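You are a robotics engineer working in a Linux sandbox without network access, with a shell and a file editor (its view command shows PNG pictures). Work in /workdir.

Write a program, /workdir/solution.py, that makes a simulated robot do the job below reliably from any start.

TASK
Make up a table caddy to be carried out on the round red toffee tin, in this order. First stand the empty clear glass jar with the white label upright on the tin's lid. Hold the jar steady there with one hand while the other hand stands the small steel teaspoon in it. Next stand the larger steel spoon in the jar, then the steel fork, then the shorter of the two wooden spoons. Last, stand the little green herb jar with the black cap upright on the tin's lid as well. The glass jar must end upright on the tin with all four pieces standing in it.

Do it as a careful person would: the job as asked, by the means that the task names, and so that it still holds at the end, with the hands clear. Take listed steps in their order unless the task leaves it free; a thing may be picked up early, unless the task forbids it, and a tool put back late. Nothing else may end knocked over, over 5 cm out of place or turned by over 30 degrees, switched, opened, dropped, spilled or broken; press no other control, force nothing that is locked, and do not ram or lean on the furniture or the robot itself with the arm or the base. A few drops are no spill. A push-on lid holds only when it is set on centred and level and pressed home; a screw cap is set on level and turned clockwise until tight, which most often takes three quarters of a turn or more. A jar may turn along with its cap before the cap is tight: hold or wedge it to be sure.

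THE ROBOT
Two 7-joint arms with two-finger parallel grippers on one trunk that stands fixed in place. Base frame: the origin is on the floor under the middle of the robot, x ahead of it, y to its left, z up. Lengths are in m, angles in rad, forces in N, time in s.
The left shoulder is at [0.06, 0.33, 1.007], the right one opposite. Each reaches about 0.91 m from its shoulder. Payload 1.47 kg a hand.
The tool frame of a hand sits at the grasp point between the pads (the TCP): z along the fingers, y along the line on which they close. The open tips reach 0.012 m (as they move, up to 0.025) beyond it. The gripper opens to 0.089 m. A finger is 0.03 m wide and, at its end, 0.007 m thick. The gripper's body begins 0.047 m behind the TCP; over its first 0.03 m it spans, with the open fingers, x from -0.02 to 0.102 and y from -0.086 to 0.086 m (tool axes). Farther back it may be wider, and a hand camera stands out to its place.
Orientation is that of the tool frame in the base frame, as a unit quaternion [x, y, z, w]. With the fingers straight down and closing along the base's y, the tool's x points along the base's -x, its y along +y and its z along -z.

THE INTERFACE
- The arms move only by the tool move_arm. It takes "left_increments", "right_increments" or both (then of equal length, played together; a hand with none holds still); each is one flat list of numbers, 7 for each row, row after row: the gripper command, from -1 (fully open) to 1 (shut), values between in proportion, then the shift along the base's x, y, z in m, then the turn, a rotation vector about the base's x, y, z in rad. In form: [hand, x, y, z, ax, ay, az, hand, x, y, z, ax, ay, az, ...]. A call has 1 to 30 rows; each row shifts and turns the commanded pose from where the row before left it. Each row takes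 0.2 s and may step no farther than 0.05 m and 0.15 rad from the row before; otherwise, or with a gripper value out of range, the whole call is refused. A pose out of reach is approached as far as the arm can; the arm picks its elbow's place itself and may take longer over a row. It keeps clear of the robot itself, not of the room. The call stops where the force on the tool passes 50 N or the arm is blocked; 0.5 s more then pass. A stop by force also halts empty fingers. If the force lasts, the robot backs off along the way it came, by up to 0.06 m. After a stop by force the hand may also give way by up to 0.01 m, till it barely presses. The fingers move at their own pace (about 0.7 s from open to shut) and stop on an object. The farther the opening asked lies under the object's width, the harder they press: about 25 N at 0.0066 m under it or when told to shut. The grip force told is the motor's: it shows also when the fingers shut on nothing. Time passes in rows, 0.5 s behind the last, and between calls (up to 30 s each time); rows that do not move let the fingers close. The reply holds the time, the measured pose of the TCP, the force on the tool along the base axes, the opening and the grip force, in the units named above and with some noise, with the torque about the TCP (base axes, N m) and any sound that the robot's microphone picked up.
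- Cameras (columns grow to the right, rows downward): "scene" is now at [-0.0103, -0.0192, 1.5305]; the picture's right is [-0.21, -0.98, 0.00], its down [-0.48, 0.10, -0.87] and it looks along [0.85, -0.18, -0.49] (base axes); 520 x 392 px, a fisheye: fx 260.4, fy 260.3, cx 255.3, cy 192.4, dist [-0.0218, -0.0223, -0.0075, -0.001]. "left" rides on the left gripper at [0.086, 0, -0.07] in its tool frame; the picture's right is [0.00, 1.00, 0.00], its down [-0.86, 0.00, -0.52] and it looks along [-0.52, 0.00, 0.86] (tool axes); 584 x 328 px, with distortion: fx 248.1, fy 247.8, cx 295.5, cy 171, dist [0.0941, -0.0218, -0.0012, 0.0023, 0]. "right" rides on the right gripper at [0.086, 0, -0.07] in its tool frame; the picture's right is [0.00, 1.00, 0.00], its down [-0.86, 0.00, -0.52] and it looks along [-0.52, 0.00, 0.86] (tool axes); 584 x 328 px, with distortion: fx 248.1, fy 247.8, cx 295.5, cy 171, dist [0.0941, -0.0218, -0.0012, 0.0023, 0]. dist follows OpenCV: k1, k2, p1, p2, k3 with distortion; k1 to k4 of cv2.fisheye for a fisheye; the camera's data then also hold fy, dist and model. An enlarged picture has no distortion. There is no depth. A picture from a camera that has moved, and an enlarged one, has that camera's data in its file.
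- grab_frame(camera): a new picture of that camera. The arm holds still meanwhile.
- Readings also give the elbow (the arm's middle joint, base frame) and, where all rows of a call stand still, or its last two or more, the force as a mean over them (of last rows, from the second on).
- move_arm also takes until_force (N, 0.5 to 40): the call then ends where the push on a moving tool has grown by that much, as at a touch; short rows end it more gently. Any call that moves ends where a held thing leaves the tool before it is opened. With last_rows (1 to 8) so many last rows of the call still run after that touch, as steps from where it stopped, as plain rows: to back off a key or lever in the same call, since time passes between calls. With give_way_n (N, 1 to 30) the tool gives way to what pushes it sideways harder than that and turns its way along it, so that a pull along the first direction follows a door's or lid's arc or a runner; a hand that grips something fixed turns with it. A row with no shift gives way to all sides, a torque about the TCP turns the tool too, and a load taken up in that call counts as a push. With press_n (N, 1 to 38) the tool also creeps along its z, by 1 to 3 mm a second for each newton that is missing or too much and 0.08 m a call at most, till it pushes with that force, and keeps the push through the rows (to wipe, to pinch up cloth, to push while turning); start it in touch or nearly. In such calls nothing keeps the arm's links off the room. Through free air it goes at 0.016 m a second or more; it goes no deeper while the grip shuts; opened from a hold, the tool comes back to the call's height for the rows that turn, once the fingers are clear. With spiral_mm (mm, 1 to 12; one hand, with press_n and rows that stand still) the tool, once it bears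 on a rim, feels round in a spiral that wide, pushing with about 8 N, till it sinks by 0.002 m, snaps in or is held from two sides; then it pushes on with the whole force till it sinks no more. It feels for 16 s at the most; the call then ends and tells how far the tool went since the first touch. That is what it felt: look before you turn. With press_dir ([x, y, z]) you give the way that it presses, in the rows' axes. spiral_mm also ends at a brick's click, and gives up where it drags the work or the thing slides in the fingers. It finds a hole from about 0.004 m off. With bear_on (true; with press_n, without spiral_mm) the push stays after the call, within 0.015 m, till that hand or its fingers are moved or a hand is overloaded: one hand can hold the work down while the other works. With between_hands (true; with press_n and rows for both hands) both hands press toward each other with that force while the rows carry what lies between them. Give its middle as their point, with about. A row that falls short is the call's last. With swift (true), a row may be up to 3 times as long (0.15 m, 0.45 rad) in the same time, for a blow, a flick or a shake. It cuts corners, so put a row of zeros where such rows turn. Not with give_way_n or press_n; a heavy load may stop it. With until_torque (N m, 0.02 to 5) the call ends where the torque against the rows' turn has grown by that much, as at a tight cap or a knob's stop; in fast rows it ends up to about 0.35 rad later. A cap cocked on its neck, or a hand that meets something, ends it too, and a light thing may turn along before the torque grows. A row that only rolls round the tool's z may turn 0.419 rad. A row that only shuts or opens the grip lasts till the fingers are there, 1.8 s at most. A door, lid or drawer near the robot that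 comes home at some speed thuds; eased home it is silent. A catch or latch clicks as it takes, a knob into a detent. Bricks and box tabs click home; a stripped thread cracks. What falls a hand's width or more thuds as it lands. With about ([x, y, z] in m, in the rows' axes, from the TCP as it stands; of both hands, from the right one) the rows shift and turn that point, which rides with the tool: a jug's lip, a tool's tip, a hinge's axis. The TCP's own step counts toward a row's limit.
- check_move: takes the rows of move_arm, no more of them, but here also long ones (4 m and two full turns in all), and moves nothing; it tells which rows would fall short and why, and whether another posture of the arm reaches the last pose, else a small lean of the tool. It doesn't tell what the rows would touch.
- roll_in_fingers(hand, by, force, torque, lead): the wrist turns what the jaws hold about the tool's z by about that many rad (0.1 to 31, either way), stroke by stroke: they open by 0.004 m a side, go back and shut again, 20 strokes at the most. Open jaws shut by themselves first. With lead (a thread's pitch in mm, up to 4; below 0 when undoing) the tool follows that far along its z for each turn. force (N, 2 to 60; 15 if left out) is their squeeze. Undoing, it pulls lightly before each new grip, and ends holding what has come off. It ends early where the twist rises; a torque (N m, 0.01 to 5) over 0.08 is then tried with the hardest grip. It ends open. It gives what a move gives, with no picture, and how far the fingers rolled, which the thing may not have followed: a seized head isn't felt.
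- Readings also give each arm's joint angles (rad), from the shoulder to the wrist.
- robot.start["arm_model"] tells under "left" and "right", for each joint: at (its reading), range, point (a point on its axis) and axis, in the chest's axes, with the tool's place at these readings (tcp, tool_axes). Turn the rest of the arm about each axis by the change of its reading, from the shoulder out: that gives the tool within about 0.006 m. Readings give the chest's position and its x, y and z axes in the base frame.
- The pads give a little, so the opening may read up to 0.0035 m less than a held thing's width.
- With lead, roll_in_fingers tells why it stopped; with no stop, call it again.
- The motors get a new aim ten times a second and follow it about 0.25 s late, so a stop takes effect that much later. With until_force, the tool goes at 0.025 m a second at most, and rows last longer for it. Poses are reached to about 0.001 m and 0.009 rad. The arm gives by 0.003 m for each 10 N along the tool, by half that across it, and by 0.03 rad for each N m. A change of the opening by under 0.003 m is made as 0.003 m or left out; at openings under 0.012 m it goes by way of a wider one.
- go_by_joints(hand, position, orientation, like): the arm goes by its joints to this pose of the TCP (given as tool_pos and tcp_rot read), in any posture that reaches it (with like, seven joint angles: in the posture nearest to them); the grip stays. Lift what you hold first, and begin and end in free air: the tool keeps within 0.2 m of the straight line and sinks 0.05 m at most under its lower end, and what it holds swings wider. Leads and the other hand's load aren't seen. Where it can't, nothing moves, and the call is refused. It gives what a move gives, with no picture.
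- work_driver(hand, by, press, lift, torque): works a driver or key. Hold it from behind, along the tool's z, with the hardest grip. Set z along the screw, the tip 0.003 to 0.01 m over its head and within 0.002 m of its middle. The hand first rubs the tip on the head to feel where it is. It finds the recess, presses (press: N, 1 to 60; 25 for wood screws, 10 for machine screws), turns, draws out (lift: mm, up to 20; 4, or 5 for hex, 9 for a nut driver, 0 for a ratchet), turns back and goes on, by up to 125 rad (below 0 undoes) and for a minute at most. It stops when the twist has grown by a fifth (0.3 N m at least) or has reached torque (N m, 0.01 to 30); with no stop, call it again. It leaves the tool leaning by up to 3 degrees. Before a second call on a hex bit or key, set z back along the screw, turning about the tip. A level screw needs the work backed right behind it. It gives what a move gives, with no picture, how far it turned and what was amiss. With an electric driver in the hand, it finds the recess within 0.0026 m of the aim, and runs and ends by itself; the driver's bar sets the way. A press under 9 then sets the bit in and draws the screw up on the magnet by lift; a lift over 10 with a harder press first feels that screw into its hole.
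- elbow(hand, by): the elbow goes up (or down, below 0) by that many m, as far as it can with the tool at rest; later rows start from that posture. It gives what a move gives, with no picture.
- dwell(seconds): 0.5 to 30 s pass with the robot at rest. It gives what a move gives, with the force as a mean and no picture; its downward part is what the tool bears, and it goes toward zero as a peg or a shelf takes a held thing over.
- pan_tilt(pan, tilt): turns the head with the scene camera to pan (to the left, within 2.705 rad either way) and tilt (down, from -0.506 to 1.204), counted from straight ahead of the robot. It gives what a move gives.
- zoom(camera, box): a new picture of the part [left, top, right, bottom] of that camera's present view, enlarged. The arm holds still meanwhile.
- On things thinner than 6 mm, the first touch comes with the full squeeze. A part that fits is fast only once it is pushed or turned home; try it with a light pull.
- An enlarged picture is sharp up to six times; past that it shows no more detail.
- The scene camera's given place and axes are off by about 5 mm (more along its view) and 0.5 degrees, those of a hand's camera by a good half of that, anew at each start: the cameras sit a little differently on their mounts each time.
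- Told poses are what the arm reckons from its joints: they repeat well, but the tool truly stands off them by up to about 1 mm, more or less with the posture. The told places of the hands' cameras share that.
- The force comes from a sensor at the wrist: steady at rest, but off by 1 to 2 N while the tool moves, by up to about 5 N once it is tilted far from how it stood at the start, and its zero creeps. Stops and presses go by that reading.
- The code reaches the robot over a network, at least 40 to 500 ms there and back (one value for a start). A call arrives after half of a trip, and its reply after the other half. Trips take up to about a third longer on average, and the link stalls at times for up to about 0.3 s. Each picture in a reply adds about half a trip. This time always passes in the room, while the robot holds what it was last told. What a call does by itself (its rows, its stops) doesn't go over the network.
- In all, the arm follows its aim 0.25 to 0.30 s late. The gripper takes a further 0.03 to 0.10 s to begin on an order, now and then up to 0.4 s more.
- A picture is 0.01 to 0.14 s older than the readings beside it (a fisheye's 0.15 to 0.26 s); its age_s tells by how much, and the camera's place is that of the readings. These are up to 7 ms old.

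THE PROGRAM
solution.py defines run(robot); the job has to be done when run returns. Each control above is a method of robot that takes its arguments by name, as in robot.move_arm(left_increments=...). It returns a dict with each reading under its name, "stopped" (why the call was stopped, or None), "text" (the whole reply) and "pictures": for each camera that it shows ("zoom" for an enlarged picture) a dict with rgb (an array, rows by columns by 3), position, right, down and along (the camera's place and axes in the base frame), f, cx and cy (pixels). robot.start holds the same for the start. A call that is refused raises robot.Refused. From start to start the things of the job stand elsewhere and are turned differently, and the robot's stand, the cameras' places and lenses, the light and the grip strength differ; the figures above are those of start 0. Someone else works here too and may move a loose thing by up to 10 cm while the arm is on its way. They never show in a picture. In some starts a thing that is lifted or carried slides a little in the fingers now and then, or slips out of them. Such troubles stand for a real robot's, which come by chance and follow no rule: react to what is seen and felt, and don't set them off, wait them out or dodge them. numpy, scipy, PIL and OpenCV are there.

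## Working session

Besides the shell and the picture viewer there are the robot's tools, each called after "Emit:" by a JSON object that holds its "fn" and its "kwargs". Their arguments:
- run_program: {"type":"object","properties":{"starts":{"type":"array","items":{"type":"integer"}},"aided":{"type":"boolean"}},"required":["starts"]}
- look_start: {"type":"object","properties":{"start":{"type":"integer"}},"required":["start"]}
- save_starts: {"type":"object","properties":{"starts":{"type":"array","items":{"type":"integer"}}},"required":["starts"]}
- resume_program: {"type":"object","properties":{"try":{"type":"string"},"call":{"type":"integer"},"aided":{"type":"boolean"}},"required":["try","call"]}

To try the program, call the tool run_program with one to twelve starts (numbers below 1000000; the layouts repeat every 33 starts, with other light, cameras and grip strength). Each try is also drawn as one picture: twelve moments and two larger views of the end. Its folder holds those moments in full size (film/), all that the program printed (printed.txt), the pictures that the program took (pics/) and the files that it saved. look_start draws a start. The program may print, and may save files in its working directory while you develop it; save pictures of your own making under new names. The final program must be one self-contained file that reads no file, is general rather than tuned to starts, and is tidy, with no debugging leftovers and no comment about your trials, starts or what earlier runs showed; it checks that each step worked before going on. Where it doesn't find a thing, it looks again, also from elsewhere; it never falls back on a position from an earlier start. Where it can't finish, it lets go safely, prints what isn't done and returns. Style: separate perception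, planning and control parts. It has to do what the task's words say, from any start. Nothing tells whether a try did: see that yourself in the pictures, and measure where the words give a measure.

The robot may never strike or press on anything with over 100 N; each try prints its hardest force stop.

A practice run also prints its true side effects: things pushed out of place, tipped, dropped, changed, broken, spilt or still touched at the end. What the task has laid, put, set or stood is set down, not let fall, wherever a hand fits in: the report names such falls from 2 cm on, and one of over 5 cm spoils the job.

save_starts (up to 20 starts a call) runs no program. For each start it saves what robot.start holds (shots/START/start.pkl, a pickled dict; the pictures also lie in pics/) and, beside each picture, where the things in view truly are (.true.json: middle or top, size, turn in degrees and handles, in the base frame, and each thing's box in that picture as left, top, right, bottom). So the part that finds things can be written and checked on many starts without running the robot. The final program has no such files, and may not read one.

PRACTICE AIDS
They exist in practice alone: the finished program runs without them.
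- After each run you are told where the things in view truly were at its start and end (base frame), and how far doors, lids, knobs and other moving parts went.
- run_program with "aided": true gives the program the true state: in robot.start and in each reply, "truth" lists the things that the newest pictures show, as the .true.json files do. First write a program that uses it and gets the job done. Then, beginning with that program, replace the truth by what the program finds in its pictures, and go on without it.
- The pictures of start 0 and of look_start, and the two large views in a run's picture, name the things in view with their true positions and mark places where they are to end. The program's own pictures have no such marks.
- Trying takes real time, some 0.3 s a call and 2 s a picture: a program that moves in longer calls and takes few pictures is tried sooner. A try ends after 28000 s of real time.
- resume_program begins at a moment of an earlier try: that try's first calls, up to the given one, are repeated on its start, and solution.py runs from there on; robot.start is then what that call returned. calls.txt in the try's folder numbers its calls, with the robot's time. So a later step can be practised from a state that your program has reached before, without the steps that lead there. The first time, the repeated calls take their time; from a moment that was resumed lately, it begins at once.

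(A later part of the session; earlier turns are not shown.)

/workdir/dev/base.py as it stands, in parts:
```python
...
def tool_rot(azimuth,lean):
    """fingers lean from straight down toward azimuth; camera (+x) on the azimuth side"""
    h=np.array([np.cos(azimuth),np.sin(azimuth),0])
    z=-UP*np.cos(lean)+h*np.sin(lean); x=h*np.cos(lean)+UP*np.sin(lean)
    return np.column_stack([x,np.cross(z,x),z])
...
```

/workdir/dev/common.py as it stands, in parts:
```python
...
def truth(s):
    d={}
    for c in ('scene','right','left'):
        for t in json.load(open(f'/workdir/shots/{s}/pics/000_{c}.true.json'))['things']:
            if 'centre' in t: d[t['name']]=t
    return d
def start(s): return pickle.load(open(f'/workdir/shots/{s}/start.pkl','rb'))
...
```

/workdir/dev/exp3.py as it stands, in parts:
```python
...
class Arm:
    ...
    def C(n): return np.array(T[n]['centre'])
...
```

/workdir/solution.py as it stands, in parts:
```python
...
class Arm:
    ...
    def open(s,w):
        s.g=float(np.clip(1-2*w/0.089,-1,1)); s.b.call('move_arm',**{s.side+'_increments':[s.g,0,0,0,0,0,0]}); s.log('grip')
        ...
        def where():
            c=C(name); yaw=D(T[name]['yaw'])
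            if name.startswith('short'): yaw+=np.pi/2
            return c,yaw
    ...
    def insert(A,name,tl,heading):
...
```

```bash
cd /workdir/dev; cat > kin.py <<'E'
import numpy as np
from scipy.spatial.transform import Rotation as Rot
from base import tool_rot
def skew(a): return np.array([[0,-a[2],a[1]],[a[2],0,-a[0]],[-a[1],a[0],0]])
class Chain:
    def __init__(s,start,side):
        m=start['arm_model'][side]; o=np.array(start['chest position']); A=np.array(start['chest axes']).T
        s.at=np.array(m['at']); s.lim=np.array(m['range']); s.pt=np.array(m['point'])@A.T+o
        s.ax=np.array(m['axis'])@A.T; s.ax/=np.linalg.norm(s.ax,axis=1,keepdims=True)
        s.tcp=A@m['tcp']+o; s.R0=Rot.from_matrix(A@np.array(m['tool_axes']).T).as_matrix()
        s.K=[skew(a) for a in s.ax]
    def fk(s,q):
        R=np.eye(3);t=np.zeros(3);P=[];A=[]
        for i in range(7):
            P.append(R@s.pt[i]+t);A.append(R@s.ax[i]); d=q[i]-s.at[i];K=s.K[i]
            r=np.eye(3)+np.sin(d)*K+(1-np.cos(d))*K@K
            t=t+R@(s.pt[i]-r@s.pt[i]);R=R@r
        p=R@s.tcp+t;P=np.array(P);A=np.array(A)
        return p,R@s.R0,np.vstack([np.cross(A,p-P).T,A.T]),P
    def ik(s,q,p,R,it=30,W=None):
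        q=np.array(q,float); W=np.ones(7) if W is None else W
        for _ in range(it):
            p0,R0,J,_=s.fk(q); e=np.r_[p-p0,Rot.from_matrix(R@R0.T).as_rotvec()]
            if np.linalg.norm(e)<1e-4: break
            d=W*(J.T@np.linalg.solve((J*W)@J.T+1e-5*np.eye(6),e)); d*=min(1,0.3/np.abs(d).max())
            q=np.clip(q+d,s.lim[:,0],s.lim[:,1])
        return q,np.linalg.norm(e)
    def track(s,q,a,b,n=25,W=None):
        for t in np.arange(1,n+1)/n:
            w=[x+(np.array(y)-x)*t for x,y in zip(map(np.array,a),b)]
            q,e=s.ik(q,w[0],tool_rot(w[1],w[2]),W=W)
        return q,e
E
python3 -c "
from common import *; from kin import *
np.set_printoptions(precision=2,suppress=True,linewidth=150)
for s in range(36):
    st=start(s); print(s,np.array(st['left_joint angles']),np.array(st['right_joint angles'])) if s%2 else None
st=start(2); C=Chain(st,'right'); D=np.radians
W=[([0.3467,-0.1822,1.2096],np.pi,0),([0.25,-0.36,1.2],np.pi,0),([0.35,-0.25,1.15],np.pi/2,0),([0.45,-0.25,1.15],0,0.5),([0.565,-0.179,1.1],0,1.15),([0.655,-0.179,1.1],0,0.55)]
Q=[st['right_joint angles'],[0.993, -0.984, -0.372, 1.957, -0.361, 2.107, -2.55],[0.55, -0.555, -0.182, 2.009, -0.098, 1.684, -1.187],[0.113, -0.639, 0.108, 2.265, -0.054, 1.021, 0.237],[-0.702, -0.553, 0.892, 2.548, -0.407, -0.195, 0.831],[-0.319, 0.093, 0.637, 1.775, -0.298, 0.784, 0.456]]
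for i in range(5):
    q,e=C.track(Q[i],W[i],W[i+1]); print(q,np.array(Q[i+1]),C.fk(Q[i+1])[0]-W[i+1][0])
"
```

```text
1 [ 0.76 -0.23 -0.    1.37  0.    2.01 -2.38] [ 1.24 -0.52 -0.47  1.65 -0.25  1.95 -2.41]
3 [ 0.78 -0.29 -0.17  1.61 -0.05  1.82 -2.54] [ 0.9  -0.38 -0.14  1.41 -0.06  2.1  -2.4 ]
5 [ 0.73 -0.17 -0.1   1.47 -0.02  1.84 -2.51] [ 1.26 -0.56 -0.47  1.65 -0.27  1.99 -2.4 ]
7 [ 0.89 -0.24 -0.24  1.53 -0.06  1.84 -2.51] [-0.6  -0.15 -0.2   1.49 -0.03  1.8   2.33]
9 [ 0.72 -0.27  0.01  1.37  0.    2.04 -2.42] [ 1.25 -0.45 -0.49  1.64 -0.22  1.9  -2.41]
11 [ 0.88 -0.25 -0.22  1.66 -0.06  1.73 -2.48] [ 1.34 -0.5  -0.53  1.61 -0.26  1.96 -2.37]
13 [ 1.25 -0.27 -0.52  1.43 -0.14  1.95 -2.45] [-0.82 -0.35  0.06  1.45  0.02  2.05  2.38]
15 [ 0.78 -0.33 -0.04  1.49 -0.02  1.98 -2.4 ] [ 1.14 -0.41 -0.43  1.61 -0.17  1.9  -2.46]
17 [ 0.65 -0.26  0.07  1.41  0.02  1.98 -2.41] [ 0.81 -0.32 -0.07  1.39 -0.03  2.07 -2.42]
19 [ 0.67 -0.17  0.08  1.29  0.02  2.02 -2.38] [ 1.33 -0.51 -0.52  1.61 -0.27  1.97 -2.38]
21 [ 0.73 -0.3  -0.    1.43 -0.    2.   -2.41] [ 0.61 -0.22  0.08  1.22  0.02  2.14 -2.45]
23 [ 0.73 -0.28  0.    1.41  0.    2.01 -2.41] [ 1.27 -0.41 -0.51  1.55 -0.21  1.94 -2.42]
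25 [ 0.65 -0.2   0.07  1.25  0.02  2.09 -2.42] [ 1.22 -0.55 -0.45  1.66 -0.25  1.97 -2.41]
27 [ 0.43  0.27  0.26  0.88 -0.07  2.   -2.5 ] [ 0.95 -0.42 -0.17  1.33 -0.09  2.22 -2.4 ]
29 [ 0.84 -0.33 -0.25  1.51 -0.08  1.96 -2.57] [-0.89 -0.41  0.09  1.58  0.04  1.97  2.36]
31 [ 0.65 -0.26  0.08  1.44  0.02  1.96 -2.4 ] [ 0.85 -0.35 -0.11  1.38 -0.04  2.11 -2.42]
33 [ 0.56 -0.    0.14  1.24  0.    1.9  -2.44] [ 0.91 -0.4  -0.15  1.36 -0.07  2.17 -2.41]
35 [ 1.25 -0.28 -0.52  1.5  -0.14  1.88 -2.43] [-0.83 -0.28  0.01  1.28  0.    2.14  2.32]
[ 1.   -0.99 -0.38  1.96 -0.36  2.11 -2.54] [ 0.99 -0.98 -0.37  1.96 -0.36  2.11 -2.55] [-0.  0.  0.]
[ 0.56 -0.56 -0.18  2.01 -0.1   1.68 -1.18] [ 0.55 -0.56 -0.18  2.01 -0.1   1.68 -1.19] [ 0. -0. -0.]
[ 0.09 -0.64  0.12  2.26 -0.03  1.02  0.22] [ 0.11 -0.64  0.11  2.27 -0.05  1.02  0.24] [ 0. -0.  0.]
[-0.69 -0.56  0.89  2.55 -0.38 -0.19  0.81] [-0.7  -0.55  0.89  2.55 -0.41 -0.2   0.83] [ 0. -0. -0.]
[-0.35  0.09  0.67  1.78 -0.3   0.78  0.46] [-0.32  0.09  0.64  1.77 -0.3   0.78  0.46] [ 0.  0. -0.]
```

```bash
cd /workdir/dev; cat > k2.py <<'E'
from common import *; from kin import *
np.set_printoptions(precision=1,suppress=True,linewidth=170)
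D=np.radians
st=start(2)
def hd(a): return np.array([np.cos(a),np.sin(a),0.0])
def sim(C,q,W):
    Q=[np.array(q)];E=0
    for a,b in zip(W,W[1:]):
        n=max(1,int(np.ceil(max(np.linalg.norm(np.subtract(b[0],a[0]))/0.03,np.hypot(b[1]-a[1],b[2]-a[2])/0.11))))
        for t in np.arange(1,n+1)/n:
            w=[x+(np.array(y)-x)*t for x,y in zip(map(np.array,a),b)]
            q,e=C.ik(Q[-1],w[0],tool_rot(w[1],w[2]),it=8); Q.append(q); E=max(E,e)
    Q=np.array(Q); return Q,E
def margin(C,Q): return np.minimum(Q-C.lim[:,0],C.lim[:,1]-Q).min()
for side,sg in (('left',1),('right',-1)):
  C=Chain(st,side)
  for q3 in (-0.6,0,0.6):
    ready=(np.array([0.33,sg*0.36,1.15]),0.0,0.3)
    q0,e=C.ik([-q3*1.2,-0.8,q3,2.1,0,1.3,0],ready[0],tool_rot(0,0.3)); print(side,q0,e)
    for mode,az0 in ((('H',90),('H',-90),('P',90),('P',-90)) if sg>0 else (('P',0),('H',0))):
      out=[]
      for head in (45,60,75,90):
        ms=[];js=[];es=[];j6=[]
        for ox in (-.05,.05):
          for oy in (-.05,.05):
            o=np.array([ox,oy,0]); g=(np.array([0.46,0.24,0.935]) if sg>0 else np.array([0.6,-0.185,0.935]))+o; G=np.array([0.494,-0.006,0])+o; h=D(-sg*head)
            az,lean=(h,D(76)) if mode=='H' else (h+sg*np.pi,-D(76))
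            W=[ready,(g+[0,0,.14],D(az0),0.5),(g+[0,0,.08],D(az0),0),(g,D(az0),0),(g+[0,0,.15],D(az0),0),(G+[0,sg*.12,1.27],az,lean),(G+[0,0,1.27],az,lean),(G+[0,0,1.11],az,lean),(G+[0,0,1.15]-0.08*hd(h),az,lean)]
            Q,E=sim(C,q0,W); ms.append(margin(C,Q)); js.append(np.abs(np.diff(Q[-14:],axis=0)).max()); es.append(E); j6.append(np.abs(Q[-10:,5]).min())
        out.append('%d: m%.2f v%.2f j6 %.1f%s'%(head,min(ms),max(js),min(j6),'!' if max(es)>1e-3 else ' '))
      print('  ',mode,az0,' | '.join(out))
E
python3 k2.py
```

```text
left [ 0.4 -1.  -0.3  2.3 -0.3  1.5  0.2] 1.8727431326948222e-06
   H 90 45: m0.22 v0.37 j6 0.0  | 60: m0.32 v0.20 j6 0.0  | 75: m0.52 v0.20 j6 0.0  | 90: m0.66 v0.11 j6 0.2 
   H -90 45: m0.21 v0.36 j6 0.0  | 60: m0.32 v0.20 j6 0.0  | 75: m0.52 v0.14 j6 0.0  | 90: m0.70 v0.11 j6 0.3 
   P 90 45: m0.40 v0.29 j6 0.0  | 60: m0.47 v0.12 j6 0.5  | 75: m0.65 v0.09 j6 0.8  | 90: m0.66 v0.08 j6 1.1 
   P -90 45: m0.00 v0.43 j6 0.0! | 60: m0.00 v0.27 j6 0.0! | 75: m0.50 v0.36 j6 0.5! | 90: m0.00 v0.09 j6 0.9!
left [-0.  -0.9 -0.1  2.3 -0.   1.4 -0.1] 4.273945852506255e-08
   H 90 45: m0.22 v0.20 j6 0.0  | 60: m0.34 v0.19 j6 0.0  | 75: m0.49 v0.20 j6 0.0  | 90: m0.33 v0.12 j6 0.7 
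   H -90 45: m0.22 v0.47 j6 0.0  | 60: m0.43 v0.48 j6 0.0  | 75: m0.61 v0.13 j6 0.5  | 90: m0.67 v0.09 j6 0.9 
   P 90 45: m0.17 v0.40 j6 0.1  | 60: m0.46 v0.16 j6 0.0  | 75: m0.65 v0.12 j6 0.0  | 90: m0.67 v0.10 j6 0.4 
   P -90 45: m0.00 v0.57 j6 0.0! | 60: m0.00 v0.16 j6 0.3! | 75: m0.51 v0.14 j6 0.7! | 90: m0.40 v0.12 j6 0.6!
left [-0.5 -0.9  0.1  2.3  0.2  1.5 -0.3] 8.936996292957458e-05
   H 90 45: m0.37 v0.56 j6 0.0  | 60: m0.46 v0.18 j6 0.3  | 75: m0.64 v0.10 j6 0.7  | 90: m0.71 v0.08 j6 1.0 
   H -90 45: m0.39 v0.53 j6 0.0  | 60: m0.47 v0.14 j6 0.3  | 75: m0.64 v0.09 j6 0.7  | 90: m0.66 v0.08 j6 1.1 
   P 90 45: m0.34 v0.12 j6 0.8  | 60: m0.45 v0.13 j6 1.0  | 75: m0.64 v0.17 j6 1.2  | 90: m0.71 v0.11 j6 1.1 
   P -90 45: m0.00 v0.14 j6 0.3! | 60: m0.21 v0.12 j6 0.6! | 75: m0.56 v0.15 j6 0.7! | 90: m0.00 v0.12 j6 0.5!
right [ 0.4 -1.  -0.3  2.3 -0.3  1.5  0.2] 1.833998632528827e-06
   P 0 45: m0.40 v0.51 j6 0.0! | 60: m0.00 v0.14 j6 0.4! | 75: m0.47 v0.14 j6 0.7! | 90: m0.50 v0.14 j6 0.8!
   H 0 45: m0.20 v0.29 j6 0.0  | 60: m0.32 v0.19 j6 0.0  | 75: m0.54 v0.20 j6 0.0  | 90: m0.76 v0.11 j6 0.6 
right [-0.  -0.9 -0.1  2.3 -0.   1.4 -0.1] 4.31841856123641e-08
   P 0 45: m0.00 v0.18 j6 0.4! | 60: m0.46 v0.12 j6 0.7! | 75: m0.45 v0.14 j6 0.7! | 90: m0.51 v0.14 j6 0.8!
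   H 0 45: m0.29 v0.33 j6 0.0  | 60: m0.42 v0.28 j6 0.1  | 75: m0.63 v0.11 j6 0.7  | 90: m0.82 v0.08 j6 1.1 
right [-0.5 -0.9  0.1  2.3  0.2  1.5 -0.3] 8.905963026142362e-05
   P 0 45: m0.00 v0.15 j6 0.6! | 60: m0.00 v0.12 j6 1.1! | 75: m0.00 v0.10 j6 1.5! | 90: m0.00 v0.09 j6 0.9!
   H 0 45: m0.39 v0.36 j6 0.0  | 60: m0.46 v0.19 j6 0.0  | 75: m0.63 v0.12 j6 0.0  | 90: m0.55 v0.08 j6 0.3 
```

```bash
mkdir -p /workdir/src && cd /workdir/src && cat > a_head.py <<'E'
"""Make up a table caddy on the toffee tin.

The glass jar is stood on the tin's lid, the teaspoon (while the other hand holds the jar), the
spoon, the fork and the short wooden spoon are stood in it, and the herb jar is stood beside it.

Parts: geometry, perception (pictures to things), planning (things to routes), control (routes to
robot calls) and the job itself. Lengths are in m, angles in rad, all in the base frame.
"""
from dataclasses import dataclass, replace
from enum import Enum
from functools import lru_cache
from itertools import product

import cv2
import numpy as np
from scipy.optimize import minimize
from scipy.spatial.transform import Rotation

# ======================================================================================
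# The things and their measures
# ======================================================================================

WORKTOP = 0.91            # height of the worktop; every pick and set-down ends by touch
HEADROOM = 0.54           # free height between the worktop and the wall cupboards
TIN_RADIUS, TIN_HEIGHT = 0.095, 0.078
LID = WORKTOP + TIN_HEIGHT
GLASS_WIDTH, GLASS_NECK, GLASS_HEIGHT, GLASS_FLOOR = 0.084, 0.073, 0.114, 0.004
GLASS_REACH = 0.048       # from its axis to a corner
HERB_RADIUS, HERB_CAP_RADIUS, HERB_HEIGHT = 0.0195, 0.017, 0.098
SALT_RADIUS, SALT_HEIGHT = 0.034, 0.145


@dataclass(frozen=True)
class Kind:
    """A piece of cutlery. Its foot is the end that goes down into the jar."""
    name: str
    outline: tuple        # (distance from the foot, half width, height when it lies) along it
    grips: tuple          # distances from the foot at which it may be pinched, best first
    wooden: bool = False

    @property
    def length(self):
        return self.outline[-1][0]

    def profile(self, along):
        """Half width and height at these distances from the foot."""
        table = np.array(self.outline)
        return np.interp(along, table[:, 0], table[:, 1]), np.interp(along, table[:, 0], table[:, 2])


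TEASPOON = Kind("teaspoon", (
    (0.0, 0.002, 0.012), (0.003, 0.006, 0.012), (0.011, 0.0115, 0.011), (0.023, 0.0145, 0.010),
    (0.034, 0.013, 0.010), (0.042, 0.008, 0.010), (0.047, 0.003, 0.011), (0.090, 0.0038, 0.008),
    (0.130, 0.0047, 0.003), (0.137, 0.004, 0.002), (0.140, 0.001, 0.002)), (0.116, 0.122, 0.108))
SPOON = Kind("spoon", (
    (0.0, 0.003, 0.016), (0.004, 0.009, 0.016), (0.015, 0.016, 0.015), (0.031, 0.0195, 0.013),
    (0.046, 0.017, 0.013), (0.057, 0.010, 0.013), (0.063, 0.003, 0.014), (0.120, 0.005, 0.010),
    (0.176, 0.006, 0.004), (0.185, 0.005, 0.003), (0.189, 0.001, 0.003)), (0.136, 0.150, 0.165, 0.120))
FORK = Kind("fork", (
    (0.0, 0.0115, 0.020), (0.025, 0.012, 0.008), (0.052, 0.0125, 0.003), (0.062, 0.0115, 0.006),
    (0.074, 0.006, 0.011), (0.085, 0.003, 0.013), (0.135, 0.0047, 0.008), (0.183, 0.0056, 0.003),
    (0.191, 0.0046, 0.002), (0.195, 0.001, 0.002)), (0.138, 0.152, 0.168, 0.122))
WOODEN_SPOON = Kind("short wooden spoon", (
    (0.0, 0.004, 0.0055), (0.003, 0.0056, 0.0055), (0.187, 0.005, 0.0065), (0.191, 0.011, 0.0065),
    (0.202, 0.0175, 0.0065), (0.216, 0.020, 0.0065), (0.231, 0.017, 0.0065), (0.242, 0.009, 0.0065),
    (0.246, 0.002, 0.0065)), (0.160, 0.145, 0.130), wooden=True)
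KINDS = (TEASPOON, SPOON, FORK, WOODEN_SPOON)

# ======================================================================================
# Geometry
# ======================================================================================

UP = np.array([0.0, 0.0, 1.0])
deg = np.radians


def heading(azimuth):
    return np.array([np.cos(azimuth), np.sin(azimuth), 0.0])


def azimuth_of(vector):
    return float(np.arctan2(vector[1], vector[0]))


def nearest_angle(angle, to, period=2 * np.pi):
    return to + (angle - to + period / 2) % period - period / 2


def at_height(point, z):
    return np.array([point[0], point[1], z], float)


def apart(a, b):
    """Level distance between two points."""
    return float(np.hypot(a[0] - b[0], a[1] - b[1]))


def turn_between(first, second):
    return Rotation.from_matrix(second @ first.T).as_rotvec()


@dataclass(frozen=True, eq=False)
class Pose:
    """A hand whose fingers close level. They lean from straight down toward the azimuth, which is
    also the camera's side. The azimuth is not wrapped: it tells how the wrist is wound."""
    point: np.ndarray
    azimuth: float
    lean: float

    @property
    def axes(self):
        ahead, sin, cos = heading(self.azimuth), np.sin(self.lean), np.cos(self.lean)
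        return np.column_stack([ahead * cos + UP * sin, [ahead[1], -ahead[0], 0.0], ahead * sin - UP * cos])

    def moved(self, shift):
        return replace(self, point=self.point + shift)

    def at(self, z):
        return replace(self, point=at_height(self.point, z))

    def placing(self, local, target):
        """The same bearing, moved so that a point of the tool frame lies at the target."""
        return replace(self, point=target - self.axes @ local)

    def to_base(self, local):
        return self.point + local @ self.axes.T

    def to_tool(self, points):
        return (points - self.point) @ self.axes


@dataclass(frozen=True, eq=False)
class Standing:
    """An upright thing: the middle of its foot, and the way that one of its faces looks."""
    foot: np.ndarray
    yaw: float = 0.0


@dataclass(frozen=True, eq=False)
class Lying:
    """A lying piece: its middle on the surface under it, and the way that its foot points."""
    kind: Kind
    middle: np.ndarray
    yaw: float

    def spine(self, along):
        """Points of its middle line at these distances from the foot."""
        along = np.asarray(along, float)
        ahead = (self.kind.length / 2 - along)[..., None] * heading(self.yaw)
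        return self.middle + ahead + self.kind.profile(along)[1][..., None] * UP

    def moved(self, shift):
        return replace(self, middle=self.middle + shift)

E
cat > c_plan.py <<'E'

# ======================================================================================
# Planning
# ======================================================================================

FULL_OPENING = 0.089
PINCH_OPENING = 0.030
ROW_STEP, ROW_TURN = 0.035, 0.125
LOOK_DOWN = 0.545         # the lean at which a hand's camera looks straight down
CAMERA = np.array([0.086, 0.0, -0.07])
STAND_LEAN = deg(76)      # a pinched piece then hangs 14 degrees off the vertical
SAFE_GAP = 0.012          # more room than this round the hand counts for nothing


def finger_reach(opening):
    """How far the finger tips stand beyond the TCP."""
    return float(np.interp(opening, [0.0, 0.035, 0.06, FULL_OPENING], [0.025, 0.025, 0.0215, 0.012]))


@lru_cache(maxsize=None)
def hand_points(opening):
    """Points on the outside of the hand and wrist, in the tool frame."""
    half, tip = opening / 2, finger_reach(opening)
    joint = np.array([half + 0.018, tip - 0.041])
    knuckle = np.array([np.interp(opening, [0.0, 0.023, FULL_OPENING], [0.056, 0.066, 0.088]),
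                        np.interp(opening, [0.0, 0.023, FULL_OPENING], [-0.040, -0.045, -0.068])])
    points = []
    for side in (-1, 1):
        for x in (-0.015, 0.0, 0.015):
            points += [(x, side * (half + out), tip - back)
                       for out, back in ((0.0, 0.0), (0.007, 0.0), (0.012, 0.014), (0.012, 0.028), (0.018, 0.041))]
        for x, share in product((-0.007, 0.007), (0.25, 0.5, 0.75, 1.0)):
            y, z = joint + share * (knuckle - joint)
            points.append((x, side * y, z))
        for z, depth in ((-0.047, 0.020), (-0.07, 0.025), (-0.095, 0.030), (-0.13, 0.037)):
            points += [(side * depth, y, z) for y in np.linspace(-0.052, 0.052, 5)]
        points += [(x, side * 0.015, z) for x, z in ((0.068, -0.064), (0.094, -0.048), (0.108, -0.072), (0.083, -0.090),
                                                     (0.06, -0.12), (-0.052, -0.09), (-0.052, -0.13))]
    for z, angle in product((-0.16, -0.2, -0.25, -0.29), np.arange(8) * np.pi / 4):
        points.append((0.046 * np.cos(angle), 0.046 * np.sin(angle), z))
    return np.array(points)


def post(foot, radius, height):
    """An obstacle: an upright cylinder as (x, y, radius, bottom, top)."""
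    return foot[0], foot[1], radius, foot[2], foot[2] + height


def piece_posts(piece):
    along = np.linspace(0.004, piece.kind.length - 0.004, 24)
    return [post(at_height(point, piece.middle[2]), max(half, 0.005), height + 0.004)
            for point, half, height in zip(piece.spine(along), *piece.kind.profile(along))]


def cylinder_points(foot, radius, height):
    return np.array([foot + radius * heading(angle) + z * UP
                     for angle, z in product(np.arange(12) * np.pi / 6, (0.0, height / 2, height))])


def room_round(points, posts):
    """The least distance from the points to the obstacles and the cupboards overhead."""
    points = np.reshape(points, (-1, 3))
    room = WORKTOP + HEADROOM - points[:, 2].max()
    if len(posts):
        x, y, radius, bottom, top = np.array(posts).T
        out = np.hypot(points[:, :1] - x, points[:, 1:2] - y) - radius
        over = np.maximum(points[:, 2:] - top, bottom - points[:, 2:])
        distance = np.hypot(np.maximum(out, 0), np.maximum(over, 0)) + np.minimum(np.maximum(out, over), 0)
        room = min(room, distance.min())
    return float(room)


def steps_along(route, step=ROW_STEP, turn=ROW_TURN):
    """The poses, one for each row, that lead from the route's first pose through the others."""
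    poses = []
    for a, b in zip(route, route[1:]):
        rows = max(np.linalg.norm(b.point - a.point) / step, np.hypot(b.azimuth - a.azimuth, b.lean - a.lean) / turn)
        count = max(1, int(np.ceil(rows)))
        poses += [Pose(a.point + t * (b.point - a.point), a.azimuth + t * (b.azimuth - a.azimuth),
                       a.lean + t * (b.lean - a.lean)) for t in np.arange(1, count + 1) / count]
    return poses


def route_room(route, opening, posts, load=()):
    """The least room that the hand and its load (points of the tool frame) have along a route."""
    local = np.vstack([hand_points(opening), np.reshape(load, (-1, 3))])
    return room_round([pose.to_base(local) for pose in [route[0]] + steps_along(route, 0.02)], posts)


class Chain:
    """The arm's joints. The robot follows rows by the least joint motion, and so does this."""

    def __init__(self, start, side):
        model = start["arm_model"][side]
        origin, frame = np.array(start["chest position"]), np.array(start["chest axes"]).T
        self.zero, self.limits = np.array(model["at"]), np.array(model["range"])
        self.pivots = np.array(model["point"]) @ frame.T + origin
        self.axes = np.array(model["axis"]) @ frame.T
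        self.axes /= np.linalg.norm(self.axes, axis=1, keepdims=True)
        self.tcp = frame @ model["tcp"] + origin
        self.tool = Rotation.from_matrix(frame @ np.array(model["tool_axes"]).T).as_matrix()

    def forward(self, joints):
        """The TCP, the tool's axes and the Jacobian."""
        turned, shift, pivots, axes = np.eye(3), np.zeros(3), [], []
        turns = Rotation.from_rotvec(self.axes * (joints - self.zero)[:, None]).as_matrix()
        for pivot, axis, turn in zip(self.pivots, self.axes, turns):
            pivots.append(turned @ pivot + shift)
            axes.append(turned @ axis)
            shift = shift + turned @ (pivot - turn @ pivot)
            turned = turned @ turn
        tcp, axes = turned @ self.tcp + shift, np.array(axes)
        return tcp, turned @ self.tool, np.vstack([np.cross(axes, tcp - np.array(pivots)).T, axes.T])

    def solve(self, joints, pose, rounds=8):
        """The nearest joint angles that reach the pose, or None."""
        joints, wanted = np.array(joints, float), pose.axes
        for _ in range(rounds):
            tcp, axes, jacobian = self.forward(joints)
            error = np.r_[pose.point - tcp, turn_between(axes, wanted)]
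            if np.linalg.norm(error) < 5e-4:
                return joints
            change = jacobian.T @ np.linalg.solve(jacobian @ jacobian.T + 1e-5 * np.eye(6), error)
            joints = joints + change * min(1.0, 0.4 / np.abs(change).max())
        return None

    def follow(self, joints, route):
        """The joint angles at the route's end, or None if it leads out of reach or near a stop."""
        for pose in steps_along(route):
            before, joints = joints, self.solve(joints, pose)
            if joints is None or np.abs(joints - before).max() > 0.45:
                return None
            if np.minimum(joints - self.limits[:, 0], self.limits[:, 1] - joints).min() < 0.1:
                return None
        return joints


@dataclass(frozen=True, eq=False)
class Plan:
    """The way to a grip (its last pose is the grip itself) and the way on with the load."""
    reach: list
    carry: list
    merit: float = 0.0


def first_followable(arm, plans):
    """The best of the plans that the arm can follow from where it is."""
    for plan in sorted(plans, key=lambda plan: -plan.merit):
        if arm.chain.follow(arm.joints, [arm.pose] + plan.reach + plan.carry) is not None:
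            return plan
    return None


def windings(azimuth):
    azimuth = nearest_angle(azimuth, 0.0)
    return [a for a in (azimuth, azimuth - 2 * np.pi, azimuth + 2 * np.pi) if abs(a) < deg(250)]


def camera_over(point, height, azimuth=0.0):
    """The pose from which the hand's camera looks straight down on a point."""
    return Pose(np.zeros(3), azimuth, LOOK_DOWN).placing(CAMERA, point + height * UP)


def seats_on_lid(tin):
    """Where the glass jar and the herb jar are to stand."""
    across = heading(deg(65))
    return at_height(tin.foot + 0.028 * across, LID), at_height(tin.foot - 0.057 * across, LID)


def roomiest_way(start, end, opening, posts, load):
    """A level way between two poses, straight or round one corner, and the room that it has."""
    line = end.point - start.point
    aside = np.cross(UP, line) / max(np.linalg.norm(line), 1e-6)
    ways = [(0.0, [start, end])]
    for share, swerve in product((0.3, 0.6), (-0.08, -0.04, 0.04, 0.08)):
        corner = Pose(start.point + share * line + swerve * aside, start.azimuth, start.lean)
        ways.append((abs(swerve), [start, corner, end]))
    rated = [(min(route_room(way, opening, posts, load), SAFE_GAP), swerve, way) for swerve, way in ways]
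    room, _, way = max(rated, key=lambda entry: entry[0] - 0.02 * entry[1])
    return way, room


def plan_glass(arm, glass, seat, posts):
    """Grip the jar across two flats from above and behind, and carry it to over its seat."""
    plans = []
    faces = nearest_angle(glass.yaw, 0.0, np.pi / 2) + np.array([-1, 0, 1]) * np.pi / 2
    for azimuth, lean, depth in product(faces, (0.55, 0.7, 0.85, 1.0), (0.018, 0.012)):
        grip = Pose(glass.foot + (GLASS_HEIGHT - depth) * UP, azimuth, lean)
        reach = [grip.moved(0.075 * UP), grip]
        room = route_room(reach, FULL_OPENING, posts)
        if room < 0.0:
            continue
        lift = (seat[2] - glass.foot[2] + 0.025) * UP
        over = Pose(seat + (GLASS_HEIGHT - depth + 0.025) * UP, nearest_angle(0.0, azimuth, np.pi / 2), lean)
        load = grip.to_tool(cylinder_points(glass.foot, GLASS_REACH, GLASS_HEIGHT))
        carry, way_room = roomiest_way(grip.moved(lift), over, GLASS_WIDTH, posts, load)
        # Nothing is known of what stands behind the jar, so the hand should hardly reach past it.
        overhang = grip.to_base(hand_points(FULL_OPENING))[:, 0].max() - glass.foot[0]
        merit = min(room, SAFE_GAP) + way_room - 0.5 * max(overhang - 0.04, 0.0) + 0.5 * depth - 0.002 * lean
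        plans.append(Plan(reach, carry, merit))
    return first_followable(arm, plans)


def plan_steadying(arm, glass):
    """Come in level from the arm's own side and take the jar low, so that its mouth stays free."""
    plans = []
    nearest = nearest_angle(glass.yaw, -arm.sign * deg(70), np.pi / 2)
    for lean in deg([85, 80]):
        grip = Pose(glass.foot + 0.047 * UP - 0.006 * heading(nearest), nearest, lean)
        back = grip.moved(-0.075 * heading(nearest))
        plans.append(Plan([back.moved(0.08 * UP - 0.06 * heading(nearest)), back, grip], [], lean))
    return first_followable(arm, plans)


def pinch_pose(piece, along, azimuth):
    return Pose(at_height(piece.spine(along), piece.middle[2] + finger_reach(0.0)), azimuth, 0.0)


def pinch_room(piece, along, posts):
    grip = pinch_pose(piece, along, piece.yaw + np.pi)
    return route_room([grip.at(max(grip.point[2] + 0.085, LID + 0.035)), grip], PINCH_OPENING, posts)


def entry_poses(glass, azimuth, foot):
    """Where a hand holds the piece (its foot given in the tool frame) beside the jar, over the
    mouth, half way in and on the jar's floor. The foot goes down on the hand's side, so that the
    piece comes to lean away from the hand, clear of the next one."""
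    bearing, ahead = Pose(np.zeros(3), azimuth, STAND_LEAN), heading(azimuth)
    stations = ((0.10, GLASS_HEIGHT + 0.035), (0.006, GLASS_HEIGHT + 0.025), (0.013, 0.06), (0.019, -0.025))
    return [bearing.placing(foot, glass.foot - back * ahead + height * UP) for back, height in stations]


def plan_piece(arm, piece, glass, posts, least_room):
    """Pinch the handle from above, the camera on the side away from the foot, and turn the hand
    nearly level, so that the piece hangs foot down beside the jar."""
    plans = []
    for rank, along in enumerate(piece.kind.grips):
        room = pinch_room(piece, along, posts)
        if room < least_room:
            continue
        for azimuth, swing in product(windings(piece.yaw + np.pi), deg([62, 75, 90])):
            grip = pinch_pose(piece, along, azimuth)
            load = grip.to_tool(piece.spine(np.linspace(0.0, piece.kind.length, 9)))
            entry = entry_poses(glass, -arm.sign * swing, load[0])
            high = grip.at(WORKTOP + 0.215)
            reach = [high, grip.at(max(grip.point[2] + 0.085, LID + 0.035)), grip]
            for aside in (0.0, 0.05, 0.1):
                away = aside * heading(azimuth_of(grip.point - glass.foot))
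                carry = [grip.moved(0.03 * UP), high.moved(away), entry[0]]
                way_room = min(route_room(carry, 0.01, posts, load), route_room([arm.pose, high], PINCH_OPENING, posts))
                merit = min(room, SAFE_GAP) + min(way_room, SAFE_GAP) - 0.003 * rank - 0.01 * swing - 0.03 * aside
                plans.append(Plan(reach, carry, merit - 0.0005 * abs(azimuth - entry[0].azimuth)))
    return first_followable(arm, plans)


def plan_slide(arm, piece, posts, is_free):
    """Where there is no room for a pinch: press a finger tip on the piece and slide it into the open."""
    kind = piece.kind
    spine = piece.spine(np.linspace(0.0, kind.length, 8))
    pinch = pinch_pose(piece, kind.grips[0], piece.yaw + np.pi).to_base(hand_points(PINCH_OPENING))
    shifts = []
    for distance, direction in product(np.arange(0.02, 0.17, 0.015), np.arange(24) * np.pi / 12):
        shift = distance * heading(piece.yaw + direction)
        swept = np.concatenate([spine + share * shift for share in np.linspace(0.0, 1.0, 9)[1:]])
        room = room_round(pinch + shift, posts)
        if room > 0.008 and is_free(swept) and room_round(swept, posts) > min(0.012, room_round(spine, posts) - 0.001):
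            shifts.append((min(room, 0.025) - 0.12 * distance - 0.004 * abs(np.sin(direction)), shift))
    plans = []
    for merit, shift in sorted(shifts, key=lambda entry: -entry[0])[:4]:
        for share, turn in product((0.45, 0.55, 0.35), np.arange(8) * np.pi / 4):
            for azimuth in windings(piece.yaw + turn):
                press = pinch_pose(piece, share * kind.length, azimuth).moved(0.008 * UP)
                reach = [press.at(WORKTOP + 0.215), press.at(max(press.point[2] + 0.075, LID + 0.035)), press]
                carry = [press.moved(shift), reach[1].moved(shift)]
                room = route_room(reach + carry, 0.0, posts)
                if room > 0.002:
                    plans.append(Plan(reach, carry, merit + min(room, SAFE_GAP) - 0.02 * abs(share - 0.45)
                                      - 0.001 * abs(azimuth) - 0.003 * abs(np.sin(2 * turn))))
    return first_followable(arm, plans)


def plan_herb(arm, herb, seat, glass, posts):
    """Take the herb jar from the side and bring it in toward the glass jar, under the cutlery."""
    plans = []
    inward = azimuth_of(glass.foot - seat)
    for azimuth, lean, swing in product(deg(np.arange(0, 121, 20)), deg([72, 62, 52]), deg([0, 15, -15])):
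        grip = Pose(herb.foot + 0.058 * UP, azimuth, lean)
        back = grip.moved(-0.045 * heading(azimuth) + 0.02 * UP)
        reach = [back.at(LID + 0.10), back, grip]
        over = Pose(seat + (0.058 + 0.022) * UP, inward + swing, lean)
        carry = [grip.at(over.point[2]), over.moved(-0.03 * heading(over.azimuth)), over]
        load = grip.to_tool(cylinder_points(herb.foot, HERB_RADIUS, HERB_HEIGHT))
        room = min(route_room(reach, 0.07, posts), route_room(carry, 0.04, posts, load))
        plans.append(Plan(reach, carry, min(room, SAFE_GAP) + 0.02 * lean - 0.004 * abs(swing)
                          - 0.002 * abs(azimuth - inward)))
    return first_followable(arm, plans)

E
cat > d_control.py <<'E'

# ======================================================================================
# Control
# ======================================================================================


class Outcome(Enum):
    DONE = "arrived"
    TOUCHED = "met something"
    LOST = "lost its load"
    FAILED = "was stopped or fell short"


class Setback(Exception):
    """A step went wrong in a way that a fresh look and another go may mend."""


class Link:
    """The robot's controls, and its newest readings."""

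    def __init__(self, robot):
        self.robot, self.readings = robot, dict(robot.start)

    def call(self, control, **arguments):
        try:
            reply = getattr(self.robot, control)(**arguments)
        except self.robot.Refused as refusal:
            raise Setback(f"{control} was refused: {refusal}") from refusal
        self.readings.update(reply)
        return reply


class Arm:
    REST_JOINTS = np.array([0.0, -0.8, 0.0, 2.2, 0.0, 1.4, 0.0])

    def __init__(self, link, side):
        self.link, self.side = link, side
        self.sign = 1 if side == "left" else -1
        self.chain = Chain(link.readings, side)
        self.rest = Pose(np.array([0.33, self.sign * 0.42, WORKTOP + 0.24]), 0.0, 0.3)
        self.rest_joints = self.chain.solve(self.REST_JOINTS, self.rest, rounds=40)
        self.opening = FULL_OPENING
        self.pose, self.axes = self.rest, self.rest.axes
        self.take_measured_pose()
        self.find_winding()

    def reading(self, name):
        return np.array(self.link.readings[f"{self.side}_{name}"], float)

    @property
    def joints(self):
        return self.reading("joint angles")

    @property
    def gap(self):
        return float(self.reading("finger_gap"))

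    @property
    def measured_axes(self):
        return Rotation.from_quat(self.reading("tcp_rot")).as_matrix()

    def take_measured_pose(self):
        self.axes = self.measured_axes
        across, fingers = self.axes[:, 1], self.axes[:, 2]
        azimuth = nearest_angle(np.arctan2(across[0], -across[1]), self.pose.azimuth)
        self.pose = Pose(self.reading("tool_pos"), azimuth, np.arctan2(fingers @ heading(azimuth), -fingers[2]))

    def find_winding(self):
        """Count the azimuth so that turning back to zero unwinds the wrist."""
        def strain(pose):
            joints = self.chain.follow(self.joints, [pose, self.rest])
            return np.inf if joints is None else np.abs(joints - self.rest_joints).max()

        self.pose = min((replace(self.pose, azimuth=a) for a in windings(self.pose.azimuth)), key=strain)

    def send(self, rows, **options):
        grip = float(np.clip(1 - 2 * self.opening / FULL_OPENING, -1, 1))
        numbers = [float(number) for row in rows for number in (grip, *row)]
        return self.link.call("move_arm", **{f"{self.side}_increments": numbers}, **options)["stopped"]

    def set_opening(self, opening):
        if opening != self.opening:
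            self.opening = opening
            self.send([np.zeros(6)])

    def move(self, *route, step=ROW_STEP, **options):
        """Go through the poses; the options are those of move_arm."""
        poses = steps_along([self.pose, *route], step)
        if np.linalg.norm(turn_between(self.axes, self.pose.axes)) > 0.02:
            poses.insert(0, self.pose)
        for first in range(0, len(poses), 30):
            outcome = self.run_rows(poses[first:first + 30], options)
            if outcome is not Outcome.DONE:
                return outcome
        return Outcome.DONE

    def run_rows(self, poses, options):
        passed, rows, axes = [self.pose], [], self.axes
        for pose in poses:
            turn = turn_between(axes, pose.axes)
            turn *= min(1.0, 0.148 / max(np.linalg.norm(turn), 1e-9))
            rows.append(np.r_[pose.point - passed[-1].point, turn])
            axes = Rotation.from_rotvec(turn).as_matrix() @ axes
            passed.append(pose)
        stopped = self.send(rows, **options)
        point = self.reading("tool_pos")
        if stopped and "as much as was asked" in stopped:
            self.pose = min(passed[:1] + steps_along(passed, 0.0003), key=lambda pose: np.linalg.norm(pose.point - point))
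            self.axes = self.pose.axes
            return Outcome.TOUCHED
        self.pose, self.axes = poses[-1], axes
        on_target = (np.linalg.norm(point - self.pose.point) < 0.006
                     and np.linalg.norm(turn_between(self.measured_axes, axes)) < 0.04)
        if stopped or not on_target or "press_n" in options:
            self.take_measured_pose()
        if stopped and "left the tool" in stopped:
            return Outcome.LOST
        return Outcome.DONE if on_target and not stopped else Outcome.FAILED

    def go(self, *route, **options):
        """A move that has to arrive."""
        outcome = self.move(*route, **options)
        if outcome is not Outcome.DONE:
            raise Setback(f"the {self.side} hand {outcome.value}")

    def feel(self, *route, force=3.0):
        """A slow move that ends at the first touch; tells whether there was one."""
        outcome = self.move(*route, step=0.02, until_force=force)
        if outcome in (Outcome.LOST, Outcome.FAILED):
            raise Setback(f"the {self.side} hand {outcome.value}")
        return outcome is Outcome.TOUCHED

    def grip(self, least, most, what):
        self.set_opening(0.0)
        if not least <= self.gap <= most:
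            raise Setback(f"the fingers did not close on the {what}")

    def park(self):
        """Rise clear of the things, go to the rest pose and take up the rest posture."""
        if np.linalg.norm(self.pose.point - self.rest.point) > 0.01:
            route = [self.pose.at(max(self.pose.point[2], WORKTOP + 0.215)), self.rest]
            self.move(route[0])
            if self.chain.follow(self.joints, [self.pose, self.rest]) is not None:
                self.move(self.rest)
            else:
                self.move(replace(self.pose, point=self.rest.point + [0.05, -self.sign * 0.08, 0.03]))
        if np.abs(self.joints - self.rest_joints).max() > 0.45 or np.linalg.norm(self.pose.point - self.rest.point) > 0.01:
            self.link.call("go_by_joints", hand=self.side, position=self.rest.point.tolist(),
                           orientation=Rotation.from_matrix(self.rest.axes).as_quat().tolist(),
                           like=self.rest_joints.tolist())
            self.pose = self.rest
            self.take_measured_pose()

E
cat > e_job.py <<'E'

# ======================================================================================
# The job
# ======================================================================================

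ATTEMPTS = 7


class Caddy:
    def __init__(self, robot):
        self.link = Link(robot)
        self.left, self.right = Arm(self.link, "left"), Arm(self.link, "right")
        self.sight = Sight(self.link)
        self.tin = self.glass = self.herb = self.salt = None
        self.pieces = {}          # those that still lie about, by kind
        self.stood = []           # kinds that stand in the jar

    def posts(self, without=None):
        """All known things but one, as obstacles."""
        sized = ((self.tin, TIN_RADIUS, TIN_HEIGHT), (self.glass, GLASS_REACH, GLASS_HEIGHT),
                 (self.herb, HERB_RADIUS, HERB_HEIGHT), (self.salt, SALT_RADIUS, SALT_HEIGHT))
        posts = [post(thing.foot, radius, height) for thing, radius, height in sized if thing and thing is not without]
        if len(self.stood) > 1:
            posts.append(post(self.glass.foot + GLASS_HEIGHT * UP, 0.06, 0.06))
        for piece in self.pieces.values():
            if piece is not without:
                posts += piece_posts(piece)
        return posts

    def begin(self):
        self.sight.turn_head(0.0)
        self.left.park()
        self.right.park()
        self.tin, self.glass, self.herb, self.salt, self.pieces = self.sight.survey()
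        self.right.go(camera_over(at_height(self.tin.foot, LID), 0.24, 0.3))
        self.tin = self.sight.tin_from_hand(self.right, self.tin)

    def stand_glass(self):
        arm = self.right
        arm.set_opening(FULL_OPENING)
        arm.go(camera_over(self.glass.foot + GLASS_HEIGHT * UP, 0.19))
        self.glass = self.sight.glass_from_hand(arm, self.glass)
        plan = plan_glass(arm, self.glass, seats_on_lid(self.tin)[0], self.posts(self.glass))
        if plan is None:
            raise Setback("there is no way to the glass jar")
        arm.go(plan.reach[0])
        self.glass = self.sight.glass_from_hand(arm, self.glass)
        grip = plan.reach[-1]
        arm.feel(grip, force=4.0)
        if arm.pose.point[2] > grip.point[2] + 0.008:
            raise Setback("a finger came down on the glass jar")
        arm.grip(GLASS_NECK - 0.004, FULL_OPENING - 0.002, "glass jar")
        arm.go(grip.moved(0.02 * UP), step=0.01)
        arm.go(*plan.carry, step=0.025)
        self.sight.close_up(seats_on_lid(self.tin)[0], 0.14)
        if not arm.feel(arm.pose.moved(-0.04 * UP), force=4.0):
            raise Setback("the glass jar did not meet the lid")
        arm.set_opening(FULL_OPENING)
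        arm.go(arm.pose.moved(0.06 * UP), step=0.012)
        self.glass = Standing(seats_on_lid(self.tin)[0], arm.pose.azimuth)
        arm.go(camera_over(self.glass.foot + GLASS_HEIGHT * UP, 0.19, arm.pose.azimuth))
        self.glass = self.sight.glass_from_hand(arm, self.glass)
        arm.park()

    def steady_glass(self, arm):
        plan = plan_steadying(arm, self.glass)
        if plan is None:
            raise Setback("there is no way to steady the glass jar")
        arm.set_opening(FULL_OPENING)
        arm.go(*plan.reach[:-1])
        self.sight.hand_view(arm)
        arm.feel(plan.reach[-1], force=4.0)
        arm.grip(GLASS_WIDTH - 0.005, FULL_OPENING - 0.002, "glass jar")

    def let_go_of_glass(self, arm):
        arm.set_opening(FULL_OPENING)
        arm.move(arm.pose.moved(-0.09 * heading(arm.pose.azimuth)), step=0.012)
        arm.park()

    def slide_into_the_open(self, arm, piece):
        plan = plan_slide(arm, piece, self.posts(piece), self.sight.is_free)
        if plan is None:
            raise Setback(f"there is no room at the {piece.kind.name}")
        arm.set_opening(PINCH_OPENING)
        arm.go(*plan.reach[:2])
        seen = self.sight.piece_from_hand(arm, piece)
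        press = plan.reach[-1].moved(seen.middle - piece.middle)
        arm.set_opening(0.0)
        arm.go(press.at(arm.pose.point[2]))
        if not arm.feel(press.moved(-0.012 * UP)) or arm.pose.point[2] > press.point[2] + 0.012:
            raise Setback(f"the finger did not come down on the {piece.kind.name}")
        shift = plan.carry[0].point - plan.reach[-1].point
        arm.go(arm.pose.moved(shift), step=0.008, press_n=4.0)
        arm.go(arm.pose.at(plan.carry[1].point[2]))
        arm.park()
        return self.sight.find_piece(piece.kind)

    def stand_piece(self, kind):
        self.pieces[kind] = piece = self.sight.find_piece(kind)
        self.glass = self.sight.glass_on_lid(self.glass)
        arm, other = (self.left, self.right) if piece.middle[1] > self.tin.foot[1] else (self.right, self.left)
        plan = plan_piece(arm, piece, self.glass, self.posts(piece), 0.006)
        if plan is None:
            self.pieces[kind] = piece = self.slide_into_the_open(arm, piece)
            plan = plan_piece(arm, piece, self.glass, self.posts(piece), 0.002)
        if plan is None:
            raise Setback(f"there is no way to the {kind.name}")
        if kind is TEASPOON and other.gap > GLASS_WIDTH + 0.003:
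            self.steady_glass(other)
        arm.set_opening(PINCH_OPENING)
        arm.go(*plan.reach[:-1])
        seen = self.sight.piece_from_hand(arm, piece)
        along = piece.kind.length / 2 - (plan.reach[-1].point - piece.middle) @ heading(piece.yaw)
        grip = pinch_pose(seen, along, nearest_angle(seen.yaw + np.pi, arm.pose.azimuth))
        arm.go(grip.at(arm.pose.point[2]))
        if not arm.feel(grip.moved(-0.006 * UP)) or arm.pose.point[2] > grip.point[2] + 0.003:
            raise Setback(f"the fingers did not reach the worktop beside the {kind.name}")
        arm.go(arm.pose.moved(0.0004 * UP))
        arm.grip(0.004, 0.016, kind.name)
        foot = arm.pose.to_tool(seen.spine(0.0))
        foot[1] = 0.0
        entry = entry_poses(self.glass, plan.carry[-1].azimuth, foot)
        arm.go(plan.carry[0], step=0.01)
        arm.go(*plan.carry[1:-1], entry[0])
        self.sight.close_up(self.glass.foot + 0.14 * UP, 0.17)
        arm.go(entry[1], step=0.02)
        self.sight.close_up(self.glass.foot + 0.14 * UP, 0.17)
        arm.feel(*entry[2:])
        arm.set_opening(0.024)
        arm.go(arm.pose.moved(-0.05 * heading(arm.pose.azimuth) + 0.02 * UP), step=0.012)
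        del self.pieces[kind]
        self.stood.append(kind)
        arm.park()
        if kind is TEASPOON:
            self.let_go_of_glass(other)

    def stand_herb(self):
        arm = self.right
        self.herb = self.sight.find_herb()
        self.glass = self.sight.glass_on_lid(self.glass)
        seat = seats_on_lid(self.tin)[1]
        plan = plan_herb(arm, self.herb, seat, self.glass, self.posts(self.herb))
        if plan is None:
            raise Setback("there is no way to the herb jar")
        arm.set_opening(0.07)
        arm.go(*plan.reach[:-1])
        seen = self.sight.herb_from_hand(arm, self.herb)
        arm.feel(plan.reach[-1].moved(seen.foot - self.herb.foot), force=4.0)
        arm.grip(0.03, 0.044, "herb jar")
        arm.go(arm.pose.moved(0.02 * UP), step=0.01)
        arm.go(*plan.carry, step=0.025)
        if not arm.feel(arm.pose.moved(-0.04 * UP)):
            raise Setback("the herb jar did not meet the lid")
        arm.set_opening(0.062)
        arm.go(arm.pose.moved(-0.07 * heading(arm.pose.azimuth) + 0.015 * UP), step=0.012)
        arm.park()
        self.sight.close_up(self.glass.foot + 0.08 * UP, 0.17)

    def attempt(self, what, step, *arguments):
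        for _ in range(ATTEMPTS):
            try:
                step(*arguments)
                return True
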